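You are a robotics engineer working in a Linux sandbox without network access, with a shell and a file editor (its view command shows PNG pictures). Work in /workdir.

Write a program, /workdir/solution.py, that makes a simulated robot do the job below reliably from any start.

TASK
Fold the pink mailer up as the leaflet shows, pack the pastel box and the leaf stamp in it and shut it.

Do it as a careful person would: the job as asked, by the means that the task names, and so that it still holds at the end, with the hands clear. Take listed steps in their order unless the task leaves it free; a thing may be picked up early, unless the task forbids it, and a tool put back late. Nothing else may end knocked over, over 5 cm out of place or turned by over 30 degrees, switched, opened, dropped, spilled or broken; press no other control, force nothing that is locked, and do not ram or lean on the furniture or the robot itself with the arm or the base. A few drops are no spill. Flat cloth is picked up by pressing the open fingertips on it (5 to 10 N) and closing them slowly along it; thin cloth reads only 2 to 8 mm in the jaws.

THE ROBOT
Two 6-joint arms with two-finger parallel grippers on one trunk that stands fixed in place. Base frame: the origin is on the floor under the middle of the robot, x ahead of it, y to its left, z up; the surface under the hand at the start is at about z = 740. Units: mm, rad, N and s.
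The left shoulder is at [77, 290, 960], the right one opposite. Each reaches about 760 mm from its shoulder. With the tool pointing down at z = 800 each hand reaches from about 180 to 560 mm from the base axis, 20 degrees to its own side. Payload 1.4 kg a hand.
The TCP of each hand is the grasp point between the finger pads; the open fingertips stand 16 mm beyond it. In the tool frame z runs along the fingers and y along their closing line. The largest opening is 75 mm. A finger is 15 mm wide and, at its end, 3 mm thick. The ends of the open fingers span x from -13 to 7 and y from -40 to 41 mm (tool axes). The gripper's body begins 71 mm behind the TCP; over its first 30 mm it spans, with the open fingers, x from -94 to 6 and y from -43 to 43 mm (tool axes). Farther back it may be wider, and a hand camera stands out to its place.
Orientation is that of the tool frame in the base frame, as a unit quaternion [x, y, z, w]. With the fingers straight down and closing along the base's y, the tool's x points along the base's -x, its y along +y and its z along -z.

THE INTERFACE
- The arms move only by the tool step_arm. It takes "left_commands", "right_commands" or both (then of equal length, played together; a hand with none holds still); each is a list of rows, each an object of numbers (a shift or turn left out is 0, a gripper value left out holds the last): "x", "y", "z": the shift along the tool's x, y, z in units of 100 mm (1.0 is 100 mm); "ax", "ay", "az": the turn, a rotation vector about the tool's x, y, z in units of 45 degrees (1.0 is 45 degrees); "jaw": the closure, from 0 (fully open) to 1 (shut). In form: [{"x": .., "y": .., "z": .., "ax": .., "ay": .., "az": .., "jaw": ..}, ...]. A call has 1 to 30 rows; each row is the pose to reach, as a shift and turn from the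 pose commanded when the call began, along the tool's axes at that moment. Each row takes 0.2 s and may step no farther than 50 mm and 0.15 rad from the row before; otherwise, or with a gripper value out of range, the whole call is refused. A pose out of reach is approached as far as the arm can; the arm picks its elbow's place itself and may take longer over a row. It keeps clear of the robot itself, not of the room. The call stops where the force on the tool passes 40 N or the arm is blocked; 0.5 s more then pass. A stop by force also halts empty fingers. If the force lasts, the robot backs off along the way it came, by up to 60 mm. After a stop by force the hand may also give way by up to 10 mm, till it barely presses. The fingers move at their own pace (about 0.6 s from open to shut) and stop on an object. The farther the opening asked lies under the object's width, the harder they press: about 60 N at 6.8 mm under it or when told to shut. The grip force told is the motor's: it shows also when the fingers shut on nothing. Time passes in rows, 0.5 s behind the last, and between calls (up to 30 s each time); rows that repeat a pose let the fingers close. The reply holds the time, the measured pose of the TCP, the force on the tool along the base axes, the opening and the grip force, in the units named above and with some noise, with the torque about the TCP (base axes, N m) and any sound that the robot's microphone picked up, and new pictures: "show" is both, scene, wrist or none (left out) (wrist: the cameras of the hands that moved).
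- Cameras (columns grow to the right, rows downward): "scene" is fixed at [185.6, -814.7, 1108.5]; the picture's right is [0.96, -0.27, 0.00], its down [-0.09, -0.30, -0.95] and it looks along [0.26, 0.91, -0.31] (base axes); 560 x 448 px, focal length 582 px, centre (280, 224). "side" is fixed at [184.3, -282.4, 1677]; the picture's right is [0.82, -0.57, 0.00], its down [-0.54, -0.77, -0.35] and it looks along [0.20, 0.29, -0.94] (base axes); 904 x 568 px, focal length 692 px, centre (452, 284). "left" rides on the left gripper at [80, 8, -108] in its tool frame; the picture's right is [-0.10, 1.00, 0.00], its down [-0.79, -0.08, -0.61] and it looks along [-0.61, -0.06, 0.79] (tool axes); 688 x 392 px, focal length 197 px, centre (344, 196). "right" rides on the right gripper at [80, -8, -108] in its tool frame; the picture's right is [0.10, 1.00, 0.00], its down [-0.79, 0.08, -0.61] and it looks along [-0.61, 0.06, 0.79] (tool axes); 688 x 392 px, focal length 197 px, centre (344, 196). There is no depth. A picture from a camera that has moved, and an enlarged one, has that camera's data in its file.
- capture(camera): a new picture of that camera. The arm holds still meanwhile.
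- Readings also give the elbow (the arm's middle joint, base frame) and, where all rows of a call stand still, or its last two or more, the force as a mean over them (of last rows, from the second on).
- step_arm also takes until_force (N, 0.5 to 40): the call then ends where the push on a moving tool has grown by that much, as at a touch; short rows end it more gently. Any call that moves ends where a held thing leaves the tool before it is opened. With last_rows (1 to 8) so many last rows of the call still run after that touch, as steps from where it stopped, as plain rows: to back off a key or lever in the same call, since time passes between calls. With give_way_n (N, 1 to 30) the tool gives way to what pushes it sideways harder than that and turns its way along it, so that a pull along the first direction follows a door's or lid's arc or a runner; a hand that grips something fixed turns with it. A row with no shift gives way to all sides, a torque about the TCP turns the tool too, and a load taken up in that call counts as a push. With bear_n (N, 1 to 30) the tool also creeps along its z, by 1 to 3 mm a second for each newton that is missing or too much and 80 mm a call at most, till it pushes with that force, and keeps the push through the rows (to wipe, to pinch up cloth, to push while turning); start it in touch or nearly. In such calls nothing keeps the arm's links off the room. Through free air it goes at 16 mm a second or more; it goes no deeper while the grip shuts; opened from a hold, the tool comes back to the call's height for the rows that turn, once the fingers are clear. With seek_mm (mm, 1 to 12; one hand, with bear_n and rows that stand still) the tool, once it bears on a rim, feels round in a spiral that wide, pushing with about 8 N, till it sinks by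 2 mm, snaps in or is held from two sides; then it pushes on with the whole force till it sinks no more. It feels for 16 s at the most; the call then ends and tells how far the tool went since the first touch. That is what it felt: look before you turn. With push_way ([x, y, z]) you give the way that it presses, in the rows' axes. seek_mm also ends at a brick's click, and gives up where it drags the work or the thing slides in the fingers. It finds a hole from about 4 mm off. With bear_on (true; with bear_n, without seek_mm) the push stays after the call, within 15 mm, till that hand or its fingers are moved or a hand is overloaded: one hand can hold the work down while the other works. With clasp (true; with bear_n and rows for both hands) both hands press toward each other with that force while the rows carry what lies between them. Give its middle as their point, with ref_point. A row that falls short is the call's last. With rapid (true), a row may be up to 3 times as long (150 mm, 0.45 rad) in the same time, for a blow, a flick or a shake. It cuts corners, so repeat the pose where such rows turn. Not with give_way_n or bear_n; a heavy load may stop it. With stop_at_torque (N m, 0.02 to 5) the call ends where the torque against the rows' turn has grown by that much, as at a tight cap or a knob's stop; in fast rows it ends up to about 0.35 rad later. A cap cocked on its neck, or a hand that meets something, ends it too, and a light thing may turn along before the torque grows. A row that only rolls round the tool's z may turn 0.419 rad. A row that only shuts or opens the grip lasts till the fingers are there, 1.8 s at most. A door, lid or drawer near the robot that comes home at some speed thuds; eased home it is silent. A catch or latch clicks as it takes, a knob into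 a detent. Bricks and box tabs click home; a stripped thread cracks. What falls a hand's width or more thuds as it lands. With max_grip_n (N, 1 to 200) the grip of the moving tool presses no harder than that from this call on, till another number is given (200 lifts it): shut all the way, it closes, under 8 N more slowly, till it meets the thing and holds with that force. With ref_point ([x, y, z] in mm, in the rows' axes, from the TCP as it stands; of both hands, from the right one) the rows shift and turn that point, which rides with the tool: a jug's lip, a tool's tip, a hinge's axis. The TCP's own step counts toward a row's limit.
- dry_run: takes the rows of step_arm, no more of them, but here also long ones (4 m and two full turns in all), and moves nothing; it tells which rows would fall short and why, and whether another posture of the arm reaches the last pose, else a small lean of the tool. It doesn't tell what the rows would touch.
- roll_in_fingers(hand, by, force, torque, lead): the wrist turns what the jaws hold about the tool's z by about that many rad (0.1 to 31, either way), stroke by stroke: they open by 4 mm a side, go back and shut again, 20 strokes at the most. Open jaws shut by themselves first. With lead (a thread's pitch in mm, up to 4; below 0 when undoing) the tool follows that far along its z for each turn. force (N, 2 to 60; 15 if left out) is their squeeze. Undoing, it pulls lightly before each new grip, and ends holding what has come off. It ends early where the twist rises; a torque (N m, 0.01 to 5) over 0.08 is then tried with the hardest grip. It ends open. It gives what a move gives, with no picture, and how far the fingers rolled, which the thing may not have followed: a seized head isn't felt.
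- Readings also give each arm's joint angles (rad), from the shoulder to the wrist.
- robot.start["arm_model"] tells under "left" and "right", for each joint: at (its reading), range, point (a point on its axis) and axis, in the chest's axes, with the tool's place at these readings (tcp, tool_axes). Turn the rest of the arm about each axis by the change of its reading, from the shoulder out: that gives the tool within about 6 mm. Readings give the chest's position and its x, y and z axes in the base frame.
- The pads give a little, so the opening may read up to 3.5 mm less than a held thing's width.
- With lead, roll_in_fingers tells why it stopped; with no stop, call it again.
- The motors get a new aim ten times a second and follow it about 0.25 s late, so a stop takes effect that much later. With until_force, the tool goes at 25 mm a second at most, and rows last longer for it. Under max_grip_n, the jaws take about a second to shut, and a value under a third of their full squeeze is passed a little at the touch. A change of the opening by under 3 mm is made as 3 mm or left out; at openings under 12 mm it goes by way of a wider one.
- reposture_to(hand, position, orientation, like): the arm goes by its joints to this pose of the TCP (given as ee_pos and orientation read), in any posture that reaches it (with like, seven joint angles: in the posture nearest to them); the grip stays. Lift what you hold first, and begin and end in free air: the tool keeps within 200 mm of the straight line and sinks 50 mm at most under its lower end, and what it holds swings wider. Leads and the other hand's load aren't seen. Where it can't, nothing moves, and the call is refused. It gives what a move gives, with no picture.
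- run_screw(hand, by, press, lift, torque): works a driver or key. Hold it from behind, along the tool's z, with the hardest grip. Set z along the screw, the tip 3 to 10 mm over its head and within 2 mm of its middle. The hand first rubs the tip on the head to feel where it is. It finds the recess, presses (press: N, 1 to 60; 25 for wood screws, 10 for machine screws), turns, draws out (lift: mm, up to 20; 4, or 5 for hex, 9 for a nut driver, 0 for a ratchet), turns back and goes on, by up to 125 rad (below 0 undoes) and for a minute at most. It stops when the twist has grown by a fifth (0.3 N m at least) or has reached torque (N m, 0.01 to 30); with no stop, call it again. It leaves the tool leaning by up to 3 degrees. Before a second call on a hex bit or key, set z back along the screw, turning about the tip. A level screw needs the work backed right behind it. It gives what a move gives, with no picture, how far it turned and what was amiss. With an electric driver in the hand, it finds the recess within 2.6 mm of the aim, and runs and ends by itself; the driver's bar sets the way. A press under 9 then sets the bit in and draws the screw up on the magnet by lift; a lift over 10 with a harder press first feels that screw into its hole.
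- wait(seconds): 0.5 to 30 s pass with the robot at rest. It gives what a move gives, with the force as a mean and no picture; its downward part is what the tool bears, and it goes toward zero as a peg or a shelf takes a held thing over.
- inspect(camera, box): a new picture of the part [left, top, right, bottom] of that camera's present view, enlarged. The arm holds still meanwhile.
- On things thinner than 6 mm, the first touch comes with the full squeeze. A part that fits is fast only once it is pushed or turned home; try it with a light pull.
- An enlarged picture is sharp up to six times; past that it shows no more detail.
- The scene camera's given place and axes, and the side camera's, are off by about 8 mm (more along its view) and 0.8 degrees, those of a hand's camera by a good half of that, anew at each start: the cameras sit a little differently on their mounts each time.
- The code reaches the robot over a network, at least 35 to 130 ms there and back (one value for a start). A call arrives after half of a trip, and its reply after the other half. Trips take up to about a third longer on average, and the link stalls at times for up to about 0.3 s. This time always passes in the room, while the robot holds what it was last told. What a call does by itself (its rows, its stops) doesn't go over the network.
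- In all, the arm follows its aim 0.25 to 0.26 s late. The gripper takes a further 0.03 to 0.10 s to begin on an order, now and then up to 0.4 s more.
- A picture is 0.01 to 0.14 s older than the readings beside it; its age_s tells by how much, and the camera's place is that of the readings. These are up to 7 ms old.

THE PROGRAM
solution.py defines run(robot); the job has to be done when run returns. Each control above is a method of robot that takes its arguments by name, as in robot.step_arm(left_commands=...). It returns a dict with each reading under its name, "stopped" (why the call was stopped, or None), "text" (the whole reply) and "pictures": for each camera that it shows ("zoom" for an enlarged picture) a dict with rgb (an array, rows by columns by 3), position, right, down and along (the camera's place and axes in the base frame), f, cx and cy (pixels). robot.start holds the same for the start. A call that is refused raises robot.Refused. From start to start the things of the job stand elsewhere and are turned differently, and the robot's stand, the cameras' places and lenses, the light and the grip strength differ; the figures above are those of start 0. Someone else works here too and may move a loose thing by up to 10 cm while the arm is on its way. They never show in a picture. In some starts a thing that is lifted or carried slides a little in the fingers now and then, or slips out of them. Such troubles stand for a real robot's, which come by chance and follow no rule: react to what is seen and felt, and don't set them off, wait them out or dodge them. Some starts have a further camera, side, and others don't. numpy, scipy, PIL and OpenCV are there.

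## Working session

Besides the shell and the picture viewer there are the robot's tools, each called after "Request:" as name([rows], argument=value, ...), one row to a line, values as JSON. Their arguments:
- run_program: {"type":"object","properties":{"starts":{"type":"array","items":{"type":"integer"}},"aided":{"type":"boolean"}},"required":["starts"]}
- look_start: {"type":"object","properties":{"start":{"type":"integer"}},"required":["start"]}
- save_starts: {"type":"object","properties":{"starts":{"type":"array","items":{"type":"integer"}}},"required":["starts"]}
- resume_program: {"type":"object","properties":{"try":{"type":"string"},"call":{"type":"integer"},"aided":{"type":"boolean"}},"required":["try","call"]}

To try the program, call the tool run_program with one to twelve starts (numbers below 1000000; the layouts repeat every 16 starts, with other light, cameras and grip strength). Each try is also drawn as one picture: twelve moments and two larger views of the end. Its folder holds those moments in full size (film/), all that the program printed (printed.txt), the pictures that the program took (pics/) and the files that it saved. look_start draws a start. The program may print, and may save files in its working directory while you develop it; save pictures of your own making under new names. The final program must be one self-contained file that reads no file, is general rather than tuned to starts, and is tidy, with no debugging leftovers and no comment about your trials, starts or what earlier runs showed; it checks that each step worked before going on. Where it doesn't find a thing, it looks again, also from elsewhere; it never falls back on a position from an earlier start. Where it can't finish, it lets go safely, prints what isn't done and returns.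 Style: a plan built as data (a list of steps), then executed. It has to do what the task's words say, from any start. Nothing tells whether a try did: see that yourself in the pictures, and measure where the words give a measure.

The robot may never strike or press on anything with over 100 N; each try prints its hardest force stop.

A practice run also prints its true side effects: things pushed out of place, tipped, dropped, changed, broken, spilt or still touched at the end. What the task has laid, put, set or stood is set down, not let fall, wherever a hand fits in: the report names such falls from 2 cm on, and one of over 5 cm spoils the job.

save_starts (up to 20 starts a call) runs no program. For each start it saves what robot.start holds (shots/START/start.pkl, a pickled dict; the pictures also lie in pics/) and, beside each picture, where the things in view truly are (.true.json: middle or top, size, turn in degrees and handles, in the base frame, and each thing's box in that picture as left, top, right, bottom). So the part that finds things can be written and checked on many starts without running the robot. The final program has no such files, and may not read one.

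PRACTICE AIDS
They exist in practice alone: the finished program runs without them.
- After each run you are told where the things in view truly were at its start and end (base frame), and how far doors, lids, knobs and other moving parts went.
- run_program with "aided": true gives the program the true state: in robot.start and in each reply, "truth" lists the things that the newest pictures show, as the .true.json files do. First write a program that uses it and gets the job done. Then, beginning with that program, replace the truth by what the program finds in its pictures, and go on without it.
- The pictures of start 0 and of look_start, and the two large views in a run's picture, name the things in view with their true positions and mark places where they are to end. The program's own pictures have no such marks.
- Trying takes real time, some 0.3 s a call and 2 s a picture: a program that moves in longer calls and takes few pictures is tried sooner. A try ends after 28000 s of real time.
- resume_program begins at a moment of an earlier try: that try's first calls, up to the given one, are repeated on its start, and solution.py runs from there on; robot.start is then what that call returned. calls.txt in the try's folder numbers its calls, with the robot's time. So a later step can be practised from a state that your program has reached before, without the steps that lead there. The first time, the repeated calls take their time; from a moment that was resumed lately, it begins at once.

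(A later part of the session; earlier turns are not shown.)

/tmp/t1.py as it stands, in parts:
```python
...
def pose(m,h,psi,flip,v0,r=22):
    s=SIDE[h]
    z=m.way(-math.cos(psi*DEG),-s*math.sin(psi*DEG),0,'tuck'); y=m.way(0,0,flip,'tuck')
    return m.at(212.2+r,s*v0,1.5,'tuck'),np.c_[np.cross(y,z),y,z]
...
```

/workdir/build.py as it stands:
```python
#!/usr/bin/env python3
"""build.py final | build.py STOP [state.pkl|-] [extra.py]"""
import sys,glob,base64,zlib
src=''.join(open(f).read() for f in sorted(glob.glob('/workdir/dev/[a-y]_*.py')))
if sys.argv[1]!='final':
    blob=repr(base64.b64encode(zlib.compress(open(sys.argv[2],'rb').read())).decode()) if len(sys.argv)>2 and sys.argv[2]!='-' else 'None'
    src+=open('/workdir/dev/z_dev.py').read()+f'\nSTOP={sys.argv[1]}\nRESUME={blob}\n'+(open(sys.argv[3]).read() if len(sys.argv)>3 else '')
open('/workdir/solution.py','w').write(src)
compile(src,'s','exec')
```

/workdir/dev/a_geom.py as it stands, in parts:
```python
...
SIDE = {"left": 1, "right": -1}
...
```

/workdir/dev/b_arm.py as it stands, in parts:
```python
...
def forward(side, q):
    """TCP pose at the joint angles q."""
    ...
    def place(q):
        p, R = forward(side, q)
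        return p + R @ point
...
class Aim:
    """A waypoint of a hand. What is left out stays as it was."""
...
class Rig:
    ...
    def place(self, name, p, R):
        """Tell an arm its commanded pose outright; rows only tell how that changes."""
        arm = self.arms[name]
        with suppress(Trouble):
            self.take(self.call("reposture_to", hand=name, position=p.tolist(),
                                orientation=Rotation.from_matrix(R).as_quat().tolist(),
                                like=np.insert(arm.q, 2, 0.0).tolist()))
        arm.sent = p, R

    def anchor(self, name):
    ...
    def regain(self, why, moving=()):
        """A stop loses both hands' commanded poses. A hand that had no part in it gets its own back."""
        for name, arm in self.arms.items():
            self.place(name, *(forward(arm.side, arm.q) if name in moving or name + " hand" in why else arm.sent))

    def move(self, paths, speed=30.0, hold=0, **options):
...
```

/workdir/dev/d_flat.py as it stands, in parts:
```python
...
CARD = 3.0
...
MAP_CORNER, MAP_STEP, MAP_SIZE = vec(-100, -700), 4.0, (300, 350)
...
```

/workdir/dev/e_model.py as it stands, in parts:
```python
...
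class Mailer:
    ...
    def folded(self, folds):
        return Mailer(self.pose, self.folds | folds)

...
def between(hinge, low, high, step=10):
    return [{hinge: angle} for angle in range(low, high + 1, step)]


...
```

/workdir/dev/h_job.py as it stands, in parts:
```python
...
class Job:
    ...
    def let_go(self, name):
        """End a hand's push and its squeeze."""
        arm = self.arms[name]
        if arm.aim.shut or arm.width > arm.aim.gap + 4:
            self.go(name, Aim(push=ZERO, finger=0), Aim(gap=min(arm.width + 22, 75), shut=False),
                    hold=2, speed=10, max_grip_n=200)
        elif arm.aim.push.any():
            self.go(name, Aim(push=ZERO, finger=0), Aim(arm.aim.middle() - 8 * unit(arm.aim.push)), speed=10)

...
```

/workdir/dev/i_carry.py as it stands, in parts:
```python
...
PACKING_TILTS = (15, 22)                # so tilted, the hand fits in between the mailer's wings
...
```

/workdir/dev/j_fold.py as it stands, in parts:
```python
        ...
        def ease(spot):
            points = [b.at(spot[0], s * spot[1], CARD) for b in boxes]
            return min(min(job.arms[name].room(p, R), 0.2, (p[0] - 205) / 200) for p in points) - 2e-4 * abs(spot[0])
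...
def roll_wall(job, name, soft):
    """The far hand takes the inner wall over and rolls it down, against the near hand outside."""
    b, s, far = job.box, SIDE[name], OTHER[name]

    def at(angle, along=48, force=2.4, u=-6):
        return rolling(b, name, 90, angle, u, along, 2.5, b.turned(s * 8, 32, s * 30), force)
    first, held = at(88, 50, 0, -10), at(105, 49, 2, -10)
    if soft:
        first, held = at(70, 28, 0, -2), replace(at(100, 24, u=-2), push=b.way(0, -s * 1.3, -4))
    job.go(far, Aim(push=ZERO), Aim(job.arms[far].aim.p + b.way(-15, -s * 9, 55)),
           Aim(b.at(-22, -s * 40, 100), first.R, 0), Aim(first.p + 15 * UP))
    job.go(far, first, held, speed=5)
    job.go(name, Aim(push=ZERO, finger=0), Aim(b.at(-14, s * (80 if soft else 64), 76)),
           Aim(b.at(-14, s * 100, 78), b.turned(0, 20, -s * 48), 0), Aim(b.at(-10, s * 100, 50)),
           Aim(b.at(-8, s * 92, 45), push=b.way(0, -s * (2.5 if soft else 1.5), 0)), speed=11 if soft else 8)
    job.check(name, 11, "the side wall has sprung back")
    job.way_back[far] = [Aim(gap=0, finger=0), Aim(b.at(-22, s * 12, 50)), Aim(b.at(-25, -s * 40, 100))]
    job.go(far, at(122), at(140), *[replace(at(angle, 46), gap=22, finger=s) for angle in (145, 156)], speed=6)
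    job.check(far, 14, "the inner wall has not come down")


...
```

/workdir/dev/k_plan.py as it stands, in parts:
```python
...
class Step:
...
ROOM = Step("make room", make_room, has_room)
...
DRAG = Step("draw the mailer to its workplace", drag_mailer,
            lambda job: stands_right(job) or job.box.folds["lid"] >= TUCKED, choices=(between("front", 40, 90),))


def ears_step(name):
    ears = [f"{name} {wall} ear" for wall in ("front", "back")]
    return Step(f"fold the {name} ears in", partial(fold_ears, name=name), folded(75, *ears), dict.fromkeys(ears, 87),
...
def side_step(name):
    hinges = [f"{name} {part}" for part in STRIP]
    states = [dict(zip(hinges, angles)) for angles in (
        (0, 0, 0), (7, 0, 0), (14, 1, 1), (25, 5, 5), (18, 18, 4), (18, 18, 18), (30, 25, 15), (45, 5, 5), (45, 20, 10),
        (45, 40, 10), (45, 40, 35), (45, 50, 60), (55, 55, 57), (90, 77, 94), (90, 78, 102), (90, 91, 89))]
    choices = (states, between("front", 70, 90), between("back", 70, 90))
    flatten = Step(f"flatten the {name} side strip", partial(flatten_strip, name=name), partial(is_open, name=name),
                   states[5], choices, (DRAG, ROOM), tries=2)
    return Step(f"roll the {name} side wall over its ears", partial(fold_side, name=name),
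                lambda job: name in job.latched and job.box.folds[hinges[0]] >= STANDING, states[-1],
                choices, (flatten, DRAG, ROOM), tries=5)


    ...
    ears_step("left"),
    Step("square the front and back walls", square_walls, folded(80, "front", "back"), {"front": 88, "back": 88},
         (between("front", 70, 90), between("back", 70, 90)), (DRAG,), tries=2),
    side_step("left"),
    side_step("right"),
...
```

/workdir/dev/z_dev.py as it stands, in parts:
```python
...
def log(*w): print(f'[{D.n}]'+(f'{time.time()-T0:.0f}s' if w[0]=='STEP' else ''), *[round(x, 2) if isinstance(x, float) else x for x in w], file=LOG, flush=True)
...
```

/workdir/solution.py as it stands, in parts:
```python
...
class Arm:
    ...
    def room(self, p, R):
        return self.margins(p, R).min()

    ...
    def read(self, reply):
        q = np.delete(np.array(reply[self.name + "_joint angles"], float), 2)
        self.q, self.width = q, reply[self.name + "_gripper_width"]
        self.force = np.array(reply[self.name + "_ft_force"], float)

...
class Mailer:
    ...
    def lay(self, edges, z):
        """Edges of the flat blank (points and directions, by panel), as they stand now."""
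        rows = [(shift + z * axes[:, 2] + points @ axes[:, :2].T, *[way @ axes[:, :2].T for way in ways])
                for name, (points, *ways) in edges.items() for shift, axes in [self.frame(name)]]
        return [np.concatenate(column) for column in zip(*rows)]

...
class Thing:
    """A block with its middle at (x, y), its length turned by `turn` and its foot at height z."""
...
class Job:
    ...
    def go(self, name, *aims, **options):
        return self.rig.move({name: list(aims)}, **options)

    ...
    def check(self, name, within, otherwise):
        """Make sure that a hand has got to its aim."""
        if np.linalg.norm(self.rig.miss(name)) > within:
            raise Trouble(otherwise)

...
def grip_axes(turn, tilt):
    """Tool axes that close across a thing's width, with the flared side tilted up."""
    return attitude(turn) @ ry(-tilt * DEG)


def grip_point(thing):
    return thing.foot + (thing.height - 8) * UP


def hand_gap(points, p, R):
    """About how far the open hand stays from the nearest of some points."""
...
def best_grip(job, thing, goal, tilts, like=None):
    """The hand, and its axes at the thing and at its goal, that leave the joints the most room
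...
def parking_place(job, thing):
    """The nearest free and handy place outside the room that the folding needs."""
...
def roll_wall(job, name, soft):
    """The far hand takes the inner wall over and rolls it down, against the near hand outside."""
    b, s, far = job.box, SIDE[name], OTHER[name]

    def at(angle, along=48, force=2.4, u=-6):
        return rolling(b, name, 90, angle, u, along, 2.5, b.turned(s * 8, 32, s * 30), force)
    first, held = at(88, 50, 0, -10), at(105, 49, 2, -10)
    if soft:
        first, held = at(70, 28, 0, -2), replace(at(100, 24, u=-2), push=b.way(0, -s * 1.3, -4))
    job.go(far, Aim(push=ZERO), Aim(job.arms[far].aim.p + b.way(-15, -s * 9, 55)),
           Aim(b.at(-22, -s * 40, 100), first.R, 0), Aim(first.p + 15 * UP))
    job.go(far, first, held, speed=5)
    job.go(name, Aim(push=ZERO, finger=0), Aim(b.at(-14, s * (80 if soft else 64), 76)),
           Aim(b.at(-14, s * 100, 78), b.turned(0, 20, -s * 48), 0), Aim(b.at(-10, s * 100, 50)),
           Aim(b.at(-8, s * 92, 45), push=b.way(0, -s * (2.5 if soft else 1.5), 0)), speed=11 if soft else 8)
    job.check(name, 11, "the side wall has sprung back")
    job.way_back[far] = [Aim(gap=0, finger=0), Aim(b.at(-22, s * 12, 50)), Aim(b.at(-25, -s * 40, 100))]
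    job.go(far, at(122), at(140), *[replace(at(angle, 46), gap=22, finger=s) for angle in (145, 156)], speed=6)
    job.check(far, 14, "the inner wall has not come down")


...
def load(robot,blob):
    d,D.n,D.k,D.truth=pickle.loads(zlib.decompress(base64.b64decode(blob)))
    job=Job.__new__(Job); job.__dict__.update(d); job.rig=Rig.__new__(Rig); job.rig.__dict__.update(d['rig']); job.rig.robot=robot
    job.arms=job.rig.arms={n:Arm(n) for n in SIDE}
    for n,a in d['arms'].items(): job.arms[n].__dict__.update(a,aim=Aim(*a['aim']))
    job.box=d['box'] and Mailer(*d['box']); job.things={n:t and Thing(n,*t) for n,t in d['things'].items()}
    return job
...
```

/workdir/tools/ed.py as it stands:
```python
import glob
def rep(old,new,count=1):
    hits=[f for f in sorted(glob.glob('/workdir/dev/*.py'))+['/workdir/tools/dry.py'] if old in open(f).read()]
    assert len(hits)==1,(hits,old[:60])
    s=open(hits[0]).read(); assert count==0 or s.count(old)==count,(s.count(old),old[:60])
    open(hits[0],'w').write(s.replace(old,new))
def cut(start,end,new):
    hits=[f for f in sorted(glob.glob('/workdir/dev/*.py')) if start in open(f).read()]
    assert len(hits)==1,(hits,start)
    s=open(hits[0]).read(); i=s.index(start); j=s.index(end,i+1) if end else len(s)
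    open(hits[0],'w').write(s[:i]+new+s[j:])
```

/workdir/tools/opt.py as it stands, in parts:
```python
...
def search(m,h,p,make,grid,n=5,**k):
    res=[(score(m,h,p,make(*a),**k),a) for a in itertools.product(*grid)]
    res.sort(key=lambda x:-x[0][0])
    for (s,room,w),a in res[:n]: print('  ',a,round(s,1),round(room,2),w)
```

Request:
run_program(starts=[5], aided=true)

```text
start 5: the program ran to its end; ended at 75 s after 35 calls; force stops 2, the hardest at 43 N; side effects: none; picture: runs/096_start5/film.png
truly, at the start (base frame, mm): pink mailer middle [475.0, 0.0, 741.0], turned -54.0 degrees; pastel box middle [535.0, 397.0, 749.0], turned -69.0 degrees; pink mailer inside top [478.0, 2.0, 743.0], turned -54.0 degrees; leaf stamp middle [515.0, -195.0, 749.0], turned -39.0 degrees; yellow t-shirt middle [572.0, -473.0, 762.0], its own corners (two of the hem, then the upper outer ends) [[521.0, -480.0, 745.0], [540.0, -471.0, 742.0], [610.0, -530.0, 741.0], [488.0, -395.0, 741.0]], the middle of its top edge [620.0, -429.0, 742.0], 22% lying open; pink mailer left inner wall middle [365.0, 150.0, 741.0], turned to -0.0 degrees (shut 90.0, open 0.0); pink mailer right front ear middle [473.0, -134.0, 741.0], turned to -0.0 degrees (shut 90.0, open 0.0); pink mailer left wall top middle [384.0, 123.0, 741.0], turned to -0.0 degrees (shut 90.0, open 0.0)
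truly, at the end (base frame, mm): pink mailer middle [475.0, 0.0, 741.0], turned -54.0 degrees; pastel box middle [535.0, 397.0, 749.0], turned -69.0 degrees; pink mailer inside top [478.0, 2.0, 743.0], turned -54.0 degrees; leaf stamp middle [515.0, -195.0, 749.0], turned -39.0 degrees; pink mailer left inner wall middle [365.0, 150.0, 741.0], turned to -0.0 degrees (shut 90.0, open 0.0); pink mailer left wall top middle [384.0, 123.0, 741.0], turned to -0.0 degrees (shut 90.0, open 0.0); pink mailer left back ear middle [476.0, 134.0, 741.0], turned to 0.0 degrees (shut 90.0, open 0.0); pink mailer right front ear middle [473.0, -134.0, 741.0], turned to -0.0 degrees (shut 90.0, open 0.0); pink mailer left outer wall middle [404.0, 96.0, 741.0], turned to -0.0 degrees (shut 90.0, open 0.0); pink mailer left lid wing middle [547.0, 176.0, 741.0], turned to 0.0 degrees (shut 90.0, open 0.0); pink mailer front wall middle [409.0, -49.0, 741.0], turned to 0.0 degrees (shut 90.0, open 0.0); pink mailer right wall top middle [565.0, -123.0, 741.0], turned to -0.0 degrees (shut 90.0, open 0.0); pink mailer right inner wall middle [585.0, -150.0, 741.0], turned to -0.0 degrees (shut 90.0, open 0.0); pink mailer right outer wall middle [545.0, -96.0, 741.0], turned to -0.0 degrees (shut 90.0, open 0.0); pink mailer left front ear middle [346.0, 39.0, 741.0], turned to -0.0 degrees (shut 90.0, open 0.0); pink mailer back wall middle [541.0, 49.0, 741.0], turned to -0.0 degrees (shut 90.0, open 0.0)
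truly, parts that move: pink mailer left inner wall turns from 90 (shut) to 0 (open) degrees: -0 at the start, -0 to -0 on the way, -0 at the end; pink mailer right front ear turns from 90 (shut) to 0 (open) degrees: -0 at the start, -0 to -0 on the way, -0 at the end; pink mailer left wall top turns from 90 (shut) to 0 (open) degrees: -0 at the start, -0 to -0 on the way, -0 at the end; pink mailer left back ear turns from 90 (shut) to 0 (open) degrees: 0 at the start, 0 to 0 on the way, 0 at the end; pink mailer left outer wall turns from 90 (shut) to 0 (open) degrees: -0 at the start, -0 to -0 on the way, -0 at the end; pink mailer left lid wing turns from 90 (shut) to 0 (open) degrees: 0 at the start, 0 to 0 on the way, 0 at the end; pink mailer front wall turns from 90 (shut) to 0 (open) degrees: 0 at the start, 0 to 0 on the way, 0 at the end; pink mailer right wall top turns from 90 (shut) to 0 (open) degrees: -0 at the start, -0 to -0 on the way, -0 at the end
start cycled l [-2.4 -0.  -1.6] f [0. 0. 1.] r [-1.7  1.3 -2.1] f [ 0. -0.  1.] None 9.6
start cycled l [-1.8 -0.5 -0.9] f [0. 0. 1.] r [-1.5  1.  -0.3] f [ 0. -0.  0.] None 14.3
pressing l [-1.8 -0.5 -0.9] f [0. 0. 1.] r [-5.2  0.   0.2] f [  1.  -0. -22.] None 20.1
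stopped in row 24 (left hand): the force on the tool passed its limit at 43 N (the readings are from after the stop); the commanded pose is now the measured one
stopped l [-14.6   1.9  93. ] f [  2.  -1. -50.] r [-6.  -0.4  0.4] f [  1.  -0. -22.] None 27.1
waited l [-14.6   1.9  93. ] f [  2.  -1. -50.] r [-6.  -0.4  0.4] f [  1.  -0. -22.] None 28.7
after stop cycled l [-1.6 -0.5 -0.8] f [0. 0. 0.] r [-2.4  0.5 -1.4] f [ 0. -0.  1.] None 36.6
after stop cycled l [-2.8 -0.6 -2. ] f [0. 0. 1.] r [-2.1  1.2 -0.5] f [ 0. -0.  0.] None 41.4
pressing l [-2.8 -0.6 -2. ] f [0. 0. 1.] r [-2.1  1.2 -0.5] f [ 0. -0.  0.] None 41.4
stopped in row 25 (left hand): the force on the tool passed its limit at 42 N (the readings are from after the stop); the commanded pose is now the measured one
stopped l [-11.6   0.6  91.3] f [  2.  -1. -49.] r [-1.9  0.8 -1. ] f [ 0. -0.  1.] None 48.4
waited l [-11.6   0.6  91.3] f [  2.  -1. -49.] r [-1.9  0.8 -1. ] f [ 0. -0.  1.] None 49.9
after stop cycled l [-2.8  0.2  0.3] f [ 0. -0.  0.] r [-1.8  1.4 -1.8] f [ 0. -0.  1.] None 57.6
after stop cycled l [-2.2 -0.7 -0.5] f [0. 0. 1.] r [-1.8  1.3 -0.3] f [ 0. -0.  0.] None 62.4
anchored cycled l [-2.1 -0.8 -2.2] f [0. 0. 1.] r [-0.8 -0.2 -1.3] f [0. 0. 0.] None 69.9
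anchored cycled l [-2.4 -0.1 -1.5] f [0. 0. 1.] r [-0.2 -1.2 -0.1] f [ 0.  0. -0.] None 74.6
```

```bash
cd /workdir; cat > /tmp/e.py <<'EOF'
import sys; sys.path.insert(0,'/workdir/tools')
from ed import *
rep('''                                like=np.insert(arm.q, 2, 0.0).tolist()))
        arm.sent = p, R
''','''                                like=np.insert(arm.q, 2, 0.0).tolist()))
            arm.sent = p, R
''')
rep('''            self.place(name, *(forward(arm.side, arm.q) if name in moving or name + " hand" in why else arm.sent))
''','''            before, arm.sent = arm.sent, forward(arm.side, arm.q)
            self.place(name, *(arm.sent if name in moving or name + " hand" in why else before))
''')
rep('job.way_back[far] = [Aim(gap=0, finger=0),','job.way_back[far] = [Aim(gap=8, finger=0),')
rep('arm.width > arm.aim.gap + 4:','arm.width > (arm.aim.gap + 4 if arm.aim.gap else CARD / 2):')
EOF
python3 /tmp/e.py; grep -n "MAP_STEP <=" dev/*.py; cat dev/i_carry.py
```

```text
dev/f_things.py:96:    return cv2.distanceTransform(1 - cells, cv2.DIST_L2, 3) * MAP_STEP <= margin
# ----------------------------------------------------------------------------------------------
# Making room, and packing
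# ----------------------------------------------------------------------------------------------
STRIPS_ROOM = rectangle(110, 610)       # the hands come down to the table here to lift the side strips
PACKING_TILTS = (15, 22)                # so tilted, the hand fits in between the mailer's wings
ANY_TILT = (-22, -10, 2, 10, 18, 26)
# Where the left hand goes to search the table (mirrored for the right one): x, y, height and roll.
SEARCH = [(340, 410, 160, -80), (330, 220, 170, -90), (390, 340, 190, 0), (320, 440, 130, -35)]


def workplaces(job):
    """Where the mailer should stand now and later: square before the robot, on the table, and clear
    of what stands behind it. The less of it lies flat, the less room it needs."""
    x, y = (MAP_CORNER[k] + MAP_STEP * np.arange(MAP_SIZE[k]) for k in (0, 1))
    free = x[job.table[:, np.abs(y) < 90].mean(1) > 0.9]
    near, far = free.min(), free[np.argmax(np.r_[np.diff(free) > 3 * MAP_STEP, True])]
    places = [vec(max(min(best, far - behind), near + before), 0, 0)
              for best, before, behind in ((365, 126, 282), (343, 56, 282), (398, 60, 186), (358, 60, 186))]
    if places[0][0] < 346:
        places[0] = vec(far - 276, -60, -30)       # askew, so that a hand fits in between it and the deck
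    folds = job.box.folds
    return places[3 if len(job.latched) == 2 else 2 if folds["back"] > 70 else 1 if folds["front"] > 45 else 0:]


def room_needed(job, spare=0):
    """The cells that the mailer and the hands that fold it will pass over."""
    if job.box.folds["back"] > 70:
        shapes = [rectangle(230, 270)] + [STRIPS_ROOM] * (len(job.latched) < 2)
        return footprint([(shape, job.box.pose) for shape in shapes], spare)
    stops = [job.box.pose] + workplaces(job)[:-1]
    poses = [a + t * (b - a) for a, b in zip(stops, stops[1:]) for t in np.linspace(0, 1, 8)]
    return footprint([(OUTLINE, pose) for pose in poses] + [(STRIPS_ROOM, stops[-1])], 10 + spare)


def grip_axes(turn, tilt):
    """Tool axes that close across a thing's width, with the flared side tilted up."""
    return attitude(turn) @ ry(-tilt * DEG)


def grip_point(thing):
    return thing.foot + (thing.height - 8) * UP


def hand_gap(points, p, R):
    """About how far the open hand stays from the nearest of some points."""
    local = (points - p) @ R
    x, y, z = local.T
    flare = np.interp(-z, (0, 30, 48, 62, 125), (5, 32, 54, 94, 94))
    half = np.interp(-z, (0, 30, 48, 62, 125), (40, 47, 54, 59, 45))
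    return min(np.max([-flare - x, x - 6, np.abs(y) - half, z], 0).min(),
               (np.linalg.norm(local[:, None] - BULGES[-2:, :3], axis=-1) - (30, 58)).min())


def grip_turns(name, thing):
    return [a for a in (thing.pose[2] % 180 + k * 180 for k in (-1, 0)) if -150 < a * SIDE[name] < 65]


def best_grip(job, thing, goal, tilts, like=None):
    """The hand, and its axes at the thing and at its goal, that leave the joints the most room
    and stay clear of the mailer. A grip `like` the one that a hand is set for is preferred."""
    card = job.box.lay(PANEL_EDGES, CARD / 2)[0]

    def ease(name, a, b, tilt):
        poses = [(grip_point(thing) + t * (goal.foot - thing.foot), grip_axes(a + t * (b - a), tilt))
                 for t in (0, 0.5, 1)]
        room = min(job.arms[name].room(p + rise * UP, R) for p, R in poses[::2] for rise in (0, 80))
        gap = min(hand_gap(card, p + rise * UP, R) for p, R in poses for rise in (8, 50))
        return (min(room, 0.3) + 0.02 * min(gap, 12) - 0.003 * abs(tilt - 10) - 0.0003 * abs(a - b)
                + 0.0005 * SIDE[name] * thing.pose[1] + 0.2 * alike((name, poses[0][1]), like))
    name, a, b, tilt = max(((name, a, b, tilt) for name in SIDE for a in grip_turns(name, thing)
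                            for b in grip_turns(name, goal) for tilt in tilts), key=lambda grip: ease(*grip))
    return name, grip_axes(a, tilt), grip_axes(b, tilt)


def alike(grip, other):
    return other is not None and grip[0] == other[0] and np.linalg.norm(rotvec(grip[1].T @ other[1])) < 0.6


def search_for(job, what):
    """Look for a thing all over the table."""
    for x, y, height, roll in SEARCH:
        job.rig.move({n: Aim(vec(x, s * y, TABLE + height), attitude(s * roll)) for n, s in SIDE.items()}, speed=40)
        thing = find_thing(what, [job.picture(camera) for camera in (*SIDE, *["scene"] * bool(job.scene))])
        if thing and (np.abs(job.box.local(thing.foot)[:2]) > (70, 105)).any():
            job.park()
            return thing
    raise Trouble(f"the {what} is not in sight")


def hover_over(job, what, goal_for, tilts):
    """Bring a hand over a thing and see just where it lies. Gives the thing, its goal and the grip."""
    for _ in range(4):
        last = job.things[what] or search_for(job, what)
        name, R, _ = best_grip(job, last, goal_for(last), tilts)
        job.go(name, Aim(job.arms[name].aim.p + 15 * UP, R, 75), Aim(grip_point(last) + 125 * UP),
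               Aim(grip_point(last) + 60 * UP))
        picture = job.picture(name)
        thing = job.things[what] = find_thing(what, [picture], last.foot, 110)
        if thing and np.linalg.norm(thing.foot - last.foot) < 20:
            job.faces[what], goal = top_view(picture, thing), goal_for(thing)
            grip = best_grip(job, thing, goal, tilts, (name, R))
            if alike(grip, (name, R)):
                return thing, goal, grip
        job.park(name)
    raise Trouble(f"the {what} is not to be made out")


def carry(job, thing, goal, grip, via):
    """Take a thing up, carry its foot through the given points, and set it down at its goal."""
    name, R_from, R_to = grip
    arm, start, end = job.arms[name], grip_point(thing), grip_point(goal)
    job.go(name, Aim(start + 25 * UP, R_from))
    job.rig.settle(name)
    job.go(name, Aim(start, gap=thing.width + 13), speed=8)
    if job.rig.miss(name)[2] > 5:
        raise Trouble(f"a finger came down on the {thing.name}")
    job.set_down.discard(thing.name)
    job.go(name, Aim(gap=thing.width, shut=True), hold=6, max_grip_n=25)
    path = [Aim(start + 10 * UP, R_from)] + [Aim(p + start - thing.foot, R_to) for p in via]
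    for k, aim in enumerate(path + [Aim(end + 4 * UP)]):
        if k == len(path):
            job.rig.settle(name)
            held = find_by_print(job.picture(name), Thing(thing.name, goal.pose, via[-1][2]), job.faces[thing.name])
            if held and np.linalg.norm(held.foot - via[-1]) > 22:
                raise Trouble(f"the {thing.name} has slid in the fingers")
        job.way_back[name] = path[:k][::-1] + [Aim(start, R_from)]
        job.go(name, aim, speed=22 if 0 < k < len(path) else 10)
        if abs(arm.width - thing.width) > 6:
            raise Trouble(f"the {thing.name} is not in the fingers")
    if job.rig.miss(name)[2] > 12:
        raise Trouble(f"something is in the way of the {thing.name}")
    job.go(name, Aim(end, push=-2 * UP), speed=4, hold=1)
    job.way_back.clear()
    job.set_down.add(thing.name)
    job.go(name, Aim(gap=thing.width + 5, shut=False), Aim(), Aim(push=ZERO), Aim(end + 20 * UP),
           speed=8, max_grip_n=200)
    job.go(name, Aim(path[-1].p + 20 * UP, gap=20), speed=15)
    job.things[thing.name] = goal


def parking_place(job, thing):
    """The nearest free and handy place outside the room that the folding needs."""
    others = [(t.outline, t.pose) for t in job.things.values() if t and t.name != thing.name]
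    taken = room_needed(job, 8) | footprint(others, 20) | ~job.table
    places = []
    for turn, size in ((0, (thing.length + 24, 95)), (90, (95, thing.length + 24))):
        blocked = cv2.dilate(np.uint8(taken), np.ones(np.int32(np.divide(size, MAP_STEP)) // 2 * 2 + 1))
        for p in (MAP_CORNER + MAP_STEP * np.argwhere(blocked == 0)):
            stretch = np.linalg.norm(np.abs(p) - (60, 300))
            if p[0] > 270 and p[1] * thing.pose[1] > 0 and stretch < 520:
                places.append((np.linalg.norm(p - thing.pose[:2]) + 4 * max(stretch - 440, 0) + 0.2 * turn, *p, turn))
    arm = job.arms["left" if thing.pose[1] > 0 else "right"]
    for _, *pose in sorted(places):
        goal = Thing(thing.name, pose)
        if arm.room(grip_point(goal), grip_axes(-arm.side * pose[2], PACKING_TILTS[-1])) > 0.08:
            return goal
    raise Trouble(f"there is no place for the {thing.name} to wait")


def badly_placed(job, thing, spare=0):
    """Whether a thing lies in the way of the folding, or where no hand can take it for packing."""
    room = max(job.arms[name].room(grip_point(thing), grip_axes(turn, tilt))
               for name in SIDE for turn in grip_turns(name, thing) for tilt in PACKING_TILTS)
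    in_the_way = (room_needed(job, spare) & footprint([(thing.outline, thing.pose)])).any()
    return thing.z == TABLE and (in_the_way or room < 0.02 + spare / 200)


def make_room(job):
    """See where the things to be packed lie, and move those that are badly placed."""
    def goal_for(thing):
        return parking_place(job, thing) if badly_placed(job, thing, spare=4) else thing
    for what in SIZES:
        if not job.things[what] or badly_placed(job, job.things[what]):
            for _ in range(3):
                thing, goal, grip = hover_over(job, what, goal_for, ANY_TILT)
                if goal is thing:
                    break
                carry(job, thing, goal, grip, [goal.foot + 10 * UP])
            job.park()


def has_room(job):
    return all(thing and not badly_placed(job, thing) for thing in job.things.values())


def packing_place(box, what, beside=0):
    """The things are stacked in the middle of the mailer, the larger one first."""
    under = sum(size[2] for size in list(SIZES.values())[:list(SIZES).index(what)])
    return Thing(what, (*box.at(0, beside, 0)[:2], box.pose[2] + 90), TABLE + CARD + under)


def pack(job, what):
    """While one hand holds the mailer, the other brings a thing over its front corner, in between
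    the wings, and sets it down. One that lies badly in there is only set right."""
    b, thing, goal = job.box, job.things[what], packing_place(job.box, what)

    def beside(thing):
        if badly_placed(job, thing):
            job.things[what] = thing
            raise Trouble(f"the {what} has to be moved to a better place first")
        return Thing(what, (*b.at(-45, math.copysign(200, b.local(thing.foot)[1]), 0)[:2], goal.pose[2]))
    inside = thing and thing.z > TABLE
    if inside:
        grip = best_grip(job, thing, goal, PACKING_TILTS)
    else:
        thing, stop, grip = hover_over(job, what, beside, PACKING_TILTS)
    name, s = grip[0], SIDE[grip[0]]
    doorway = [Aim(b.at(-45, s * 150, 125)), Aim(b.at(-45, 0, 115))]
    hold_rim(job, OTHER[name])
    if inside:
        job.go(name, Aim(R=grip[2], gap=thing.width + 13), *doorway, Aim(grip_point(thing) + 80 * UP))
        via = [thing.foot + 15 * UP, b.at(0, s * 8, 65)]
    else:
        rise = stop if abs(b.local(thing.foot)[1]) > 130 else thing
        via = [rise.foot + 12 * UP, rise.foot + 80 * UP, b.at(-40, s * 15, 80), b.at(0, s * 8, 78)]
    carry(job, thing, packing_place(b, what, s * 8), grip, via)
    job.go(name, *doorway[::-1])


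def packed(job, what):
    """Look into the mailer: does the thing lie there, clear of where the wings and the tuck go?"""
    b, last = job.box, job.things[what]
    if what not in job.faces:
        return False
    job.go("left", Aim(b.at(-40, 190, 140), b.turned(-90, 0, -15), 20), Aim(b.at(-30, 0, 115)))
    thing = find_by_print(job.picture("left"), packing_place(b, what), job.faces[what])
    job.go("left", Aim(b.at(-40, 170, 135)))
    job.park()
    job.things[what] = thing or (last if last and last.z == TABLE else None)
    if not thing:
        return False
    u, v, _ = b.local(thing.edges()[0]).T
    return what in job.set_down and u.min() > -44 and u.max() < 54 and np.abs(v).max() < 71
```

```bash
cd /workdir; cat > /tmp/e.py <<'EOF'
import sys; sys.path.insert(0,'/workdir/tools')
from ed import *
rep('cv2.DIST_L2, 3) * MAP_STEP <= margin','cv2.DIST_L2, 3) <= margin / MAP_STEP')
EOF
python3 /tmp/e.py; ls runs/093_start232/st_*; sed -n '95,131p' dev/z_dev.py | cut -c1-240; head -30 tools/dry.py | cut -c1-200
```

```text
runs/093_start232/st_000_k0.pkl
runs/093_start232/st_064_k1.pkl
runs/093_start232/st_084_k1.pkl
runs/093_start232/st_109_k1.pkl
runs/093_start232/st_119_k1.pkl
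runs/093_start232/st_183_k2.pkl
runs/093_start232/st_212_k3.pkl
runs/093_start232/st_221_k3.pkl
runs/093_start232/st_237_k4.pkl
runs/093_start232/st_249_k5.pkl
runs/093_start232/st_258_k5.pkl
runs/093_start232/st_270_k6.pkl
runs/093_start232/st_285_k7.pkl
runs/093_start232/st_300_k8.pkl
runs/093_start232/st_313_k9.pkl
runs/093_start232/st_345_k9.pkl
runs/093_start232/st_372_k9.pkl
runs/093_start232/st_418_k9.pkl
runs/093_start232/st_427_k9.pkl
runs/093_start232/st_453_k9.pkl
runs/093_start232/st_464_k9.pkl
def load(robot,blob):
    d,D.n,D.k,D.truth=pickle.loads(zlib.decompress(base64.b64decode(blob)))
    job=Job.__new__(Job); job.__dict__.update(d); job.rig=Rig.__new__(Rig); job.rig.__dict__.update(d['rig']); job.rig.robot=robot
    job.arms=job.rig.arms={n:Arm(n) for n in SIDE}
    for n,a in d['arms'].items(): job.arms[n].__dict__.update(a,aim=Aim(*a['aim']))
    job.box=d['box'] and Mailer(*d['box']); job.things={n:t and Thing(n,*t) for n,t in d['things'].items()}
    return job
_out=carry_out
def carry_out(job,step): return _out(job,wrapped(step))
def wrapped(step):
    def do(job):
        save(job,f'k{D.k}'); log('STEP',D.k,step.what)
        try: step.do(job)
        except Trouble as e: log('TROUBLE',e); raise
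    return Step(**(step.__dict__|{'do':do}))
def snap(job,tag,camera='scene',half=170,at=(0,0,50)):
    if camera=='scene' and job.scene:
        P=job.picture('scene'); c=job.box.at(*at); x,y=P.project(c); q=half*P.f/np.linalg.norm(c-P.p); H,W=P.light.shape
        im=job.rig.call('inspect',camera='scene',box=[int(max(0,x-q)),int(max(0,y-q*H/W)),int(min(W,x+q)),int(min(H,y+q*H/W))])['pictures']['zoom']['rgb']
    elif camera in SIDE: im=job.rig.call('inspect',camera=camera,box=[204,70,484,280])['pictures']['zoom']['rgb']
    else: im=job.picture(camera).rgb
    Image.fromarray(im).save(f's{D.n:03d}_{tag}.jpg',quality=92)
def run(robot):
    job=D.job=load(robot,RESUME) if RESUME else Job(robot)
    absorb(robot.start); changes(); t0=time.time(); D.k=FIRST or D.k
    if not hasattr(job,'flattened'): job.flattened=None
    if not hasattr(job,'set_down'): job.set_down=set()
    if not hasattr(job,'latched'): job.latched={n[:-4] for n in job.reached if n.endswith(' tab')}
    try:
        for D.k in range(D.k,min(STOP+1,len(PLAN))):
            if not carry_out(job,PLAN[D.k]): raise Trouble('not done')
        D.k+=1; save(job,f'k{D.k}'); log('END ok',f'{time.time()-t0:.0f}s')
    except Trouble as e:
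        log('END FAILED',D.k,e)
        with suppress(Trouble): job.recover(); job.park()
    except Exception: log('END CRASH',traceback.format_exc()[-900:])
    log('FINAL',*[f'{short(k)}={v:.0f}' if not isinstance(v,np.ndarray) else k[0].upper()+ints(v) for k,v in D.truth.items()])
"""dry.py steps(comma) : kinematic check of plan steps over mailer poses; prints the worst clearances per op line"""
import os,sys,glob,types,numpy as np
sys.path.append('/workdir/tools'); from shape import *
from scipy.spatial import cKDTree
src=''.join(open(f).read() for f in sorted(glob.glob('/workdir/dev/[a-y]_*.py')))
M=types.ModuleType('sol'); sys.modules['sol']=M; exec(src,M.__dict__)
class Mock:
    Refused=KeyError
    def reply(s,**k):
        r=dict(stopped=None,text='')
        for n,a in s.job.arms.items():
            r[n+'_joint angles']=np.insert(a.wanted+a.way*M.PLAY,2,0); r[n+'_gripper_width']=a.aim.gap; r[n+'_ft_force']=-a.aim.push
        return r
    step_arm=reposture_to=wait=reply
def make(pose,folds):
    m=Mock(); job=M.Job.__new__(M.Job); m.job=job; g=job.rig=M.Rig.__new__(M.Rig); g.robot=m; g.clicks=0
    job.arms=g.arms={n:M.Arm(n) for n in M.SIDE}; job.box=M.Mailer(pose,folds); job.latched=set(); job.flattened=None; job.way_back={}; job.things={}
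    for n,a in job.arms.items():
        a.errors[6]=float(os.environ.get('DX',0)); s=a.side; a.aim=M.Aim(M.vec(max(pose[0],340)-25,pose[1]+s*200,870),M.attitude(0,8,-s*25),0.,M.ZERO,0,False); a.wanted=a.joints_for(a.aim.p,a.aim.R); 
    g.take(m.reply()); return job
REC={n:[] for n in M.SIDE}; cmd=M.Arm.command; mv=M.Rig.move; W={}; EASE=[]
FR=[]
def reading(a,q):
    p,R=M.forward(a.side,a.wanted); J=[]
    for e in np.eye(6):
        p2,R2=M.forward(a.side,a.wanted+1e-4*e); J.append(np.r_[(p2-p)/1000,M.rotvec(R2@R.T)]/1e-4)
    return np.linalg.solve(np.array(J),M.STIFFNESS*(q-a.wanted-a.way*M.PLAY))[:3]
DG=[]
def command(a,aim):
    q=a.joints_for(aim.middle(),aim.R); DG.append((M.deck_gaps(a.side,*M.forward(a.side,q+M.strain(a.side,q,aim.point(),aim.push)),aim.gap).min(),a.name[0]))
```

```bash
cd /workdir; ./build.py 16; cat > /tmp/t.py <<'EOF'
import sys,types,os,base64,zlib,numpy as np
os.chdir('/tmp')
M=types.ModuleType('sol'); sys.modules['sol']=M; exec(open('/workdir/solution.py').read(),M.__dict__)
job=M.load(None,base64.b64encode(zlib.compress(open('/workdir/runs/093_start232/st_313_k9.pkl','rb').read())))
thing=M.Thing('pastel box',(520,163,90)); goal=M.parking_place(job,thing); print(goal.pose, job.box.pose)
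card=job.box.lay(M.PANEL_EDGES,1.5)[0]
for name in M.SIDE:
  for a in (-90,90):
    for tilt in M.ANY_TILT:
        R=M.grip_axes(a,tilt); p=M.grip_point(thing)
        print(name,a,tilt,round(min(job.arms[name].room(p+r*M.UP,R) for r in (0,80)),2),[round(M.hand_gap(card,p+r*M.UP,R)) for r in (8,50)], [round(M.hand_gap(card,p+t*(goal.foot-thing.foot)+8*M.UP,R)) for t in (.25,.5,1)])
n,R,R2=M.best_grip(job,thing,goal,M.ANY_TILT); print(n,np.round(R,2))
EOF
python3 /tmp/t.py
```

```text
[308. 216.  90.] [404.8   1.   -4.7]
left -90 -22 -0.57 [-5, -9] [-55, -17, 7]
left -90 -10 0.1 [-6, -9] [-50, -4, 23]
left -90 2 0.27 [-7, -9] [-40, -4, 25]
left -90 10 0.35 [-8, -9] [-28, -3, 24]
left -90 18 0.42 [-8, -9] [-17, -3, 25]
left -90 26 0.47 [-8, 3] [-6, 8, 26]
left 90 -22 0.34 [13, 44] [12, 11, 25]
left 90 -10 0.26 [14, 29] [-2, 14, 24]
left 90 2 0.19 [15, 16] [-22, 16, 25]
left 90 10 0.13 [11, 18] [-21, 14, 25]
left 90 18 0.07 [0, 7] [-9, 13, 25]
left 90 26 -0.01 [-2, -5] [-11, 9, 25]
right -90 -22 -2.15 [-5, -9] [-55, -17, 7]
right -90 -10 -4.17 [-6, -9] [-50, -4, 23]
right -90 2 -6.48 [-7, -9] [-40, -4, 25]
right -90 10 -8.14 [-8, -9] [-28, -3, 24]
right -90 18 -9.89 [-8, -9] [-17, -3, 25]
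right -90 26 -11.96 [-8, 3] [-6, 8, 26]
right 90 -22 -14.93 [13, 44] [12, 11, 25]
right 90 -10 -12.3 [14, 29] [-2, 14, 24]
right 90 2 -9.65 [15, 16] [-22, 16, 25]
right 90 10 -7.93 [11, 18] [-21, 14, 25]
right 90 18 -6.27 [0, 7] [-9, 13, 25]
right 90 26 -4.67 [-2, -5] [-11, 9, 25]
left [[-0.   1.   0. ]
 [ 1.   0.  -0.2]
 [-0.2  0.  -1. ]]
```

```bash
cd /workdir; cat > /tmp/e.py <<'EOF'
import sys; sys.path.insert(0,'/workdir/tools')
from ed import *
rep('''def grip_turns(name, thing):
    return [a for a in (thing.pose[2] % 180 + k * 180 for k in (-1, 0)) if -150 < a * SIDE[name] < 65]
''','''def grip_turns(name, thing, tilt):
    """How a hand can be turned to take a thing: its flared side far outwards only if that is tilted down."""
    turns = (thing.pose[2] % 180 + k * 180 for k in (-1, 0))
    return [a for a in turns if -150 < a * SIDE[name] < (100 if tilt < 0 else 65)]
''')
rep('''    name, a, b, tilt = max(((name, a, b, tilt) for name in SIDE for a in grip_turns(name, thing)
                            for b in grip_turns(name, goal) for tilt in tilts), key=lambda grip: ease(*grip))
''','''    grips = [(name, a, b, tilt) for name in SIDE for tilt in tilts
             for a in grip_turns(name, thing, tilt) for b in grip_turns(name, goal, tilt)]
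    name, a, b, tilt = max(grips, key=lambda grip: ease(*grip))
''')
rep('''for name in SIDE for turn in grip_turns(name, thing) for tilt in PACKING_TILTS)''','''for name in SIDE for tilt in PACKING_TILTS for turn in grip_turns(name, thing, tilt))''')
rep('''choices=(between("front", 40, 90),))
''','''choices=(between("front", 40, 90),))
SQUARE = Step("square the front and back walls", square_walls,
              lambda job: bool(job.latched) or folded(80, "front", "back")(job), {"front": 88, "back": 88},
              (between("front", 70, 90), between("back", 70, 90)), (DRAG,), tries=2)
''')
rep('''    Step("square the front and back walls", square_walls, folded(80, "front", "back"), {"front": 88, "back": 88},
         (between("front", 70, 90), between("back", 70, 90)), (DRAG,), tries=2),
''','''    SQUARE,
''')
rep('choices, (flatten, DRAG, ROOM), tries=5)','choices, (flatten, DRAG, ROOM, SQUARE), tries=5)')
EOF
python3 /tmp/e.py; grep -n "grip_turns" dev/*.py tools/*.py | cut -c1-80; ./build.py 16; python3 /tmp/t.py | tail -3; grep -h "STEP 9 roll" -B1 runs/09[0-3]_start*/log.txt runs/089_start*/log.txt | grep LOOK | cut -c1-110 | tail -30
```

```text
dev/i_carry.py:54:def grip_turns(name, thing, tilt):
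dev/i_carry.py:73:             for a in grip_turns(name, thing, tilt) for b in g
dev/i_carry.py:166:               for name in SIDE for tilt in PACKING_TILTS for
left [[-0.  -1.  -0. ]
 [-1.   0.  -0.2]
 [ 0.2  0.  -1. ]]
[324] LOOK 398,0,0 err [1.3 5.3 1. ] F=88-0 lfe=88-4 rbe=86+3 2s
[315] LOOK 397,3,-3 err [-3.4  1.7  0.5] F=89+0 B=87-0 lfe=88-4 lbe=84+7 rfe=87-3 3s
[304] LOOK 398,4,-4 err [ 9.7 -6.2 -0.9] F=89-0 B=88-1 rfe=87-4 3s
[294] LOOK 401,3,-5 err [-10.1  11.5   2.5] F=88-1 B=88-0 lfe=89-4 lbe=86+5 2s
[372] LOOK 350,-35,-2 err [4.6 2.1 0.2] B=87-13 1s
[464] LOOK 397,-2,0 err [ 4.4  1.8 -0. ] F=88-0 B=81-1 lfe=88-3 lo=12-1 lt=9+13 li=22-11 2s
[277] LOOK 403,1,-4 err [8.1 2.4 0.6] F=89-0 B=88-0 lfe=89-3 lw=0+3 rfe=87-3 rbe=87+4 2s
[324] LOOK 400,0,-3 err [-7.8  2.6 -0.3] F=88-0 B=88-0 2s
[349] LOOK 397,-1,0 err [ 3.7 -5.3 -0.1] F=89-0 rfe=87-4 4s
[336] LOOK 399,0,0 err [-2.9  1.6  0.3] F=88-0 lfe=87-4 2s
[300] LOOK 402,3,-4 err [-8.3  9.7  1.2] F=89-0 B=88-0 2s
[299] LOOK 398,0,0 err [ 4.  -9.8 -1.9] F=88-1 lfe=88-4 lbe=85+6 rfe=88-4 3s
[308] LOOK 423,1,-3 err [10.   5.9  1. ] F=89-0 B=87-1 2s
[292] LOOK 398,4,-5 err [-11.1  11.6   2. ] F=89-0 B=87-0 2s
[327] LOOK 402,0,-5 err [ 3.3 -4.7 -0.6] F=88-0 B=88-0 2s
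[307] LOOK 400,3,-4 err [-11.7  12.    1.8] F=88+0 B=87-0 lfe=88-3 3s
[294] LOOK 401,1,-4 err [5.3 1.5 0.1] F=88-0 B=87+0 lbe=86+3 3s
[298] LOOK 396,0,0 err [ 2.5 -9.6 -0.9] F=88-0 lfe=88-4 lbe=85+5 rfe=88-4 2s
[268] LOOK 403,1,-4 err [8.2 3.  0.6] F=89+0 B=88-1 lfe=88-5 lbe=85+5 rfe=88-3 rbe=85+5 3s
[335] LOOK 400,3,-4 err [-7.4  2.   0. ] F=88-1 B=88-0 lbe=85+3 2s
[325] LOOK 426,-2,-3 err [10.7  5.7  1. ] F=90-0 B=87+0 2s
[299] LOOK 398,1,0 err [-10.6  11.2   1.3] F=89-1 lfe=88-3 2s
[319] LOOK 398,0,0 err [-9.9 10.7  1.3] F=88-1 lbe=87+4 rfe=86-3 2s
```

```bash
cd /workdir; python3 - <<'EOF'
import glob,re,numpy as np
for f in sorted(glob.glob('runs/08[4-9]_start*/log.txt')+glob.glob('runs/09[0-3]_start*/log.txt')):
    L=open(f).read().split('\n')
    for i,l in enumerate(L):
        m=re.search(r'roll_wall (1[01]) .*\| \w \S+ m (\S+)',l)
        if m and m[1]=='11':
            d=np.linalg.norm([float(x) for x in m[2].split(',')])
            soft=any('flatten_strip' in x for x in L[max(0,i-18):i])
            if d>7 or soft:
                nxt=next((x for x in L[i:] if 'LOOK' in x or 'TROUBLE' in x),'')
                print(f[5:18],soft,round(d),l[:60],'=>',re.sub(r'err \[.*?\]','',nxt)[:110])
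EOF
```

```text
085_start140/ True 14 [328]   roll_wall 11 li=16 lbe=90 | R -5,48,56 m -3,-10,-9 f => [345] LOOK 408,5,-4  F=89-0 B=89-0 lfe=89-5 lo=90+1 lt=94-2 li=86+3 2s
085_start142/ True 20 [391]   roll_wall 11 lt=66 li=58 | R -10,46,51 m -8,-11,-14  => [408] LOOK 399,-4,-1  F=88-0 B=89-0 lbe=89-3 lo=90-0 lt=94-2 li=86+3 4s
085_start143/ True 24 [380]   roll_wall 11 lt=72 li=54 | R -10,45,47 m -8,-13,-18  => [383] TROUBLE injected
085_start143/ True 28 [411]   roll_wall 11 lt=62 li=64 | R -14,42,45 m -12,-16,-20 => [428] LOOK 407,5,-5  F=89-1 B=88-0 lfe=89-4 lo=90+2 lt=94-2 li=86+3 2s
085_start144/ True 32 [420]   roll_wall 11 li=56 lt=70 | R -13,38,43 m -11,-20,-22 => [445] LOOK 392,0,-18  F=84-0 B=85-1 L=0+3 lfe=89-5 lbe=89-4 lo=90+3 lt=70+21 li=106-18 rfe=87-3 2s
085_start144/ False 12 [455]   roll_wall 11  | R -17,29,46 m -7,-4,-9 f -1,-1,1 => [472] LOOK 392,0,1  F=90-0 B=88-1 lfe=89-5 lbe=89-4 lo=90+2 lt=93-2 li=86+2 rfe=87-4 3s
085_start144/ True 19 [512]   roll_wall 11 ri=18 | L -8,-46,52 m -6,12,-13 f 0,0,- => [529] LOOK 398,1,2  F=89-0 B=89-1 lfe=89-5 lbe=89-4 rfe=89-6 rbe=89-4 ro=90+0 rt=93-2 ri=86+3 3s
085_start145/ True 18 [386]   roll_wall 11 li=18 lt=97 | R -10,48,53 m -8,-10,-12  => [403] LOOK 401,-3,0  F=88-0 B=89-1 lfe=89-3 lbe=89-4 lo=90+0 lt=94-3 li=86+3 3s
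085_start146/ True 23 [364]   roll_wall 11 li=19 lt=99 | R -8,44,48 m -6,-14,-17 f => [381] LOOK 407,2,-6  F=89-0 B=88-1 lfe=89-6 lbe=89-6 lo=90+3 lt=95-3 li=85+3 rfe=86-4 rbe=86+4 2s
085_start146/ False 15 [422]   roll_wall 11  | L -17,-28,44 m -7,6,-12 f -1,1,2 => [443] LOOK 398,2,3  F=89-1 B=89-3 L=0+5 T=0-3 lfe=89-6 lbe=89-6 lw=0+5 li=86+3 rfe=89-9 rw=-1+3 ro=90+0 rt=95-
085_start147/ True 28 [440]   roll_wall 11 ri=50 rt=75 | L -14,-41,45 m -12,16,-20 => [455] TROUBLE stopped in row 2 (left hand): the force on the tool passed its limit at 40 N (the readings are f
085_start150/ True 20 [371]   roll_wall 11 lt=97 li=17 | R -11,46,52 m -9,-12,-13  => [388] LOOK 397,-7,3  F=89-0 B=89-1 L=1+3 lo=90+2 lt=93-2 li=86+3 rfe=87-4 3s
085_start150/ True 20 [432]   roll_wall 11 ri=14 | L -10,-45,51 m -8,12,-14 f -1,1 => [449] LOOK 401,-8,3  F=89-0 B=89-2 L=0+4 rfe=89-7 rbe=89-3 ro=90-2 rt=94-3 ri=86+3 3s
085_start151/ False 8 [327]   roll_wall 11 lt=99 | R -14,31,50 m -4,-3,-6 f -1,-1, => [334] TROUBLE injected
085_start151/ False 14 [370]   roll_wall 11  | R -16,27,46 m -6,-7,-10 f 0,1,0 => [388] LOOK 406,7,-5  F=88-1 B=88-0 lfe=89-3 lo=90+1 lt=95-4 li=85+4 3s
085_start151/ True 21 [438]   roll_wall 11 ri=16 | L -11,-46,50 m -9,12,-15 f 0,1, => [455] LOOK 398,0,0  F=89-1 B=89-1 L=0+3 lfe=89-3 lw=-0+4 li=86+3 rbe=89-4 ro=90+1 rt=93-2 ri=86+3 3s
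086_start159/ False 7 [409]   roll_wall 11 rt=99 ri=9 | L -15,-32,51 m -5,2,-5 f - => [426] LOOK 401,1,1  F=89-0 B=89-1 lbe=89-3 rfe=89-4 rbe=89-4 ro=90-2 rt=95-4 ri=85+4 3s
089_start165/ False 8 [361]   roll_wall 11 rt=99 ri=11 | L -16,-31,51 m -6,3,-5 f  => [378] LOOK 416,1,1  F=90+0 B=89-0 lt=93-16 li=86+8 rbe=89-4 ro=90-3 rt=94-2 ri=86+3 6s
089_start167/ False 8 [306]   roll_wall 11 lt=99 | R -15,30,50 m -5,-3,-6 f 0,0,-1 => [323] LOOK 382,0,-21  F=89+1 B=88-0 lfe=89-5 lbe=89-4 lo=90+2 lt=95-4 li=84+5 5s
089_start176/ False 9 [380]   roll_wall 11 rt=99 | L -15,-29,50 m -5,4,-6 f 0,-1,- => [397] LOOK 400,0,1  F=89-0 B=89-1 rfe=89-4 rbe=89-4 ro=90-1 rt=94-2 ri=86+3 7s
089_start183/ False 7 [321]   roll_wall 11 lt=99 | R -14,31,51 m -4,-3,-5 f -1,0,0 => [338] LOOK 406,5,-6  F=88-0 B=88-1 lfe=89-4 lo=90+2 lt=94-3 li=86+3 4s
089_start197/ False 9 [339]   roll_wall 11 lt=99 | R -15,29,50 m -5,-4,-6 f 0,0,-1 => [356] LOOK 430,-3,-5  F=89+0 B=89+0 lo=90-2 lt=94-3 li=86+3 3s
093_start232/ True 40 [471]   roll_wall 11  | R -19,35,37 m -17,-23,-28 f 0,-1,1 => [481] TROUBLE stopped in row 7 (right hand): the arm was blocked (hand on something outside); the commanded po
```

```bash
cd /workdir; cat > /tmp/e.py <<'EOF'
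import sys; sys.path.insert(0,'/workdir/tools')
from ed import *
rep('''    job.go(far, first, held, speed=5)
''','''    job.go(far, first, held, speed=5)
    job.check(far, 36, "the inner wall is not under the fingers")
''')
EOF
python3 /tmp/e.py; ./build.py final; awk 'length>120' solution.py; ./build.py 16
```

```text
(no output)
```

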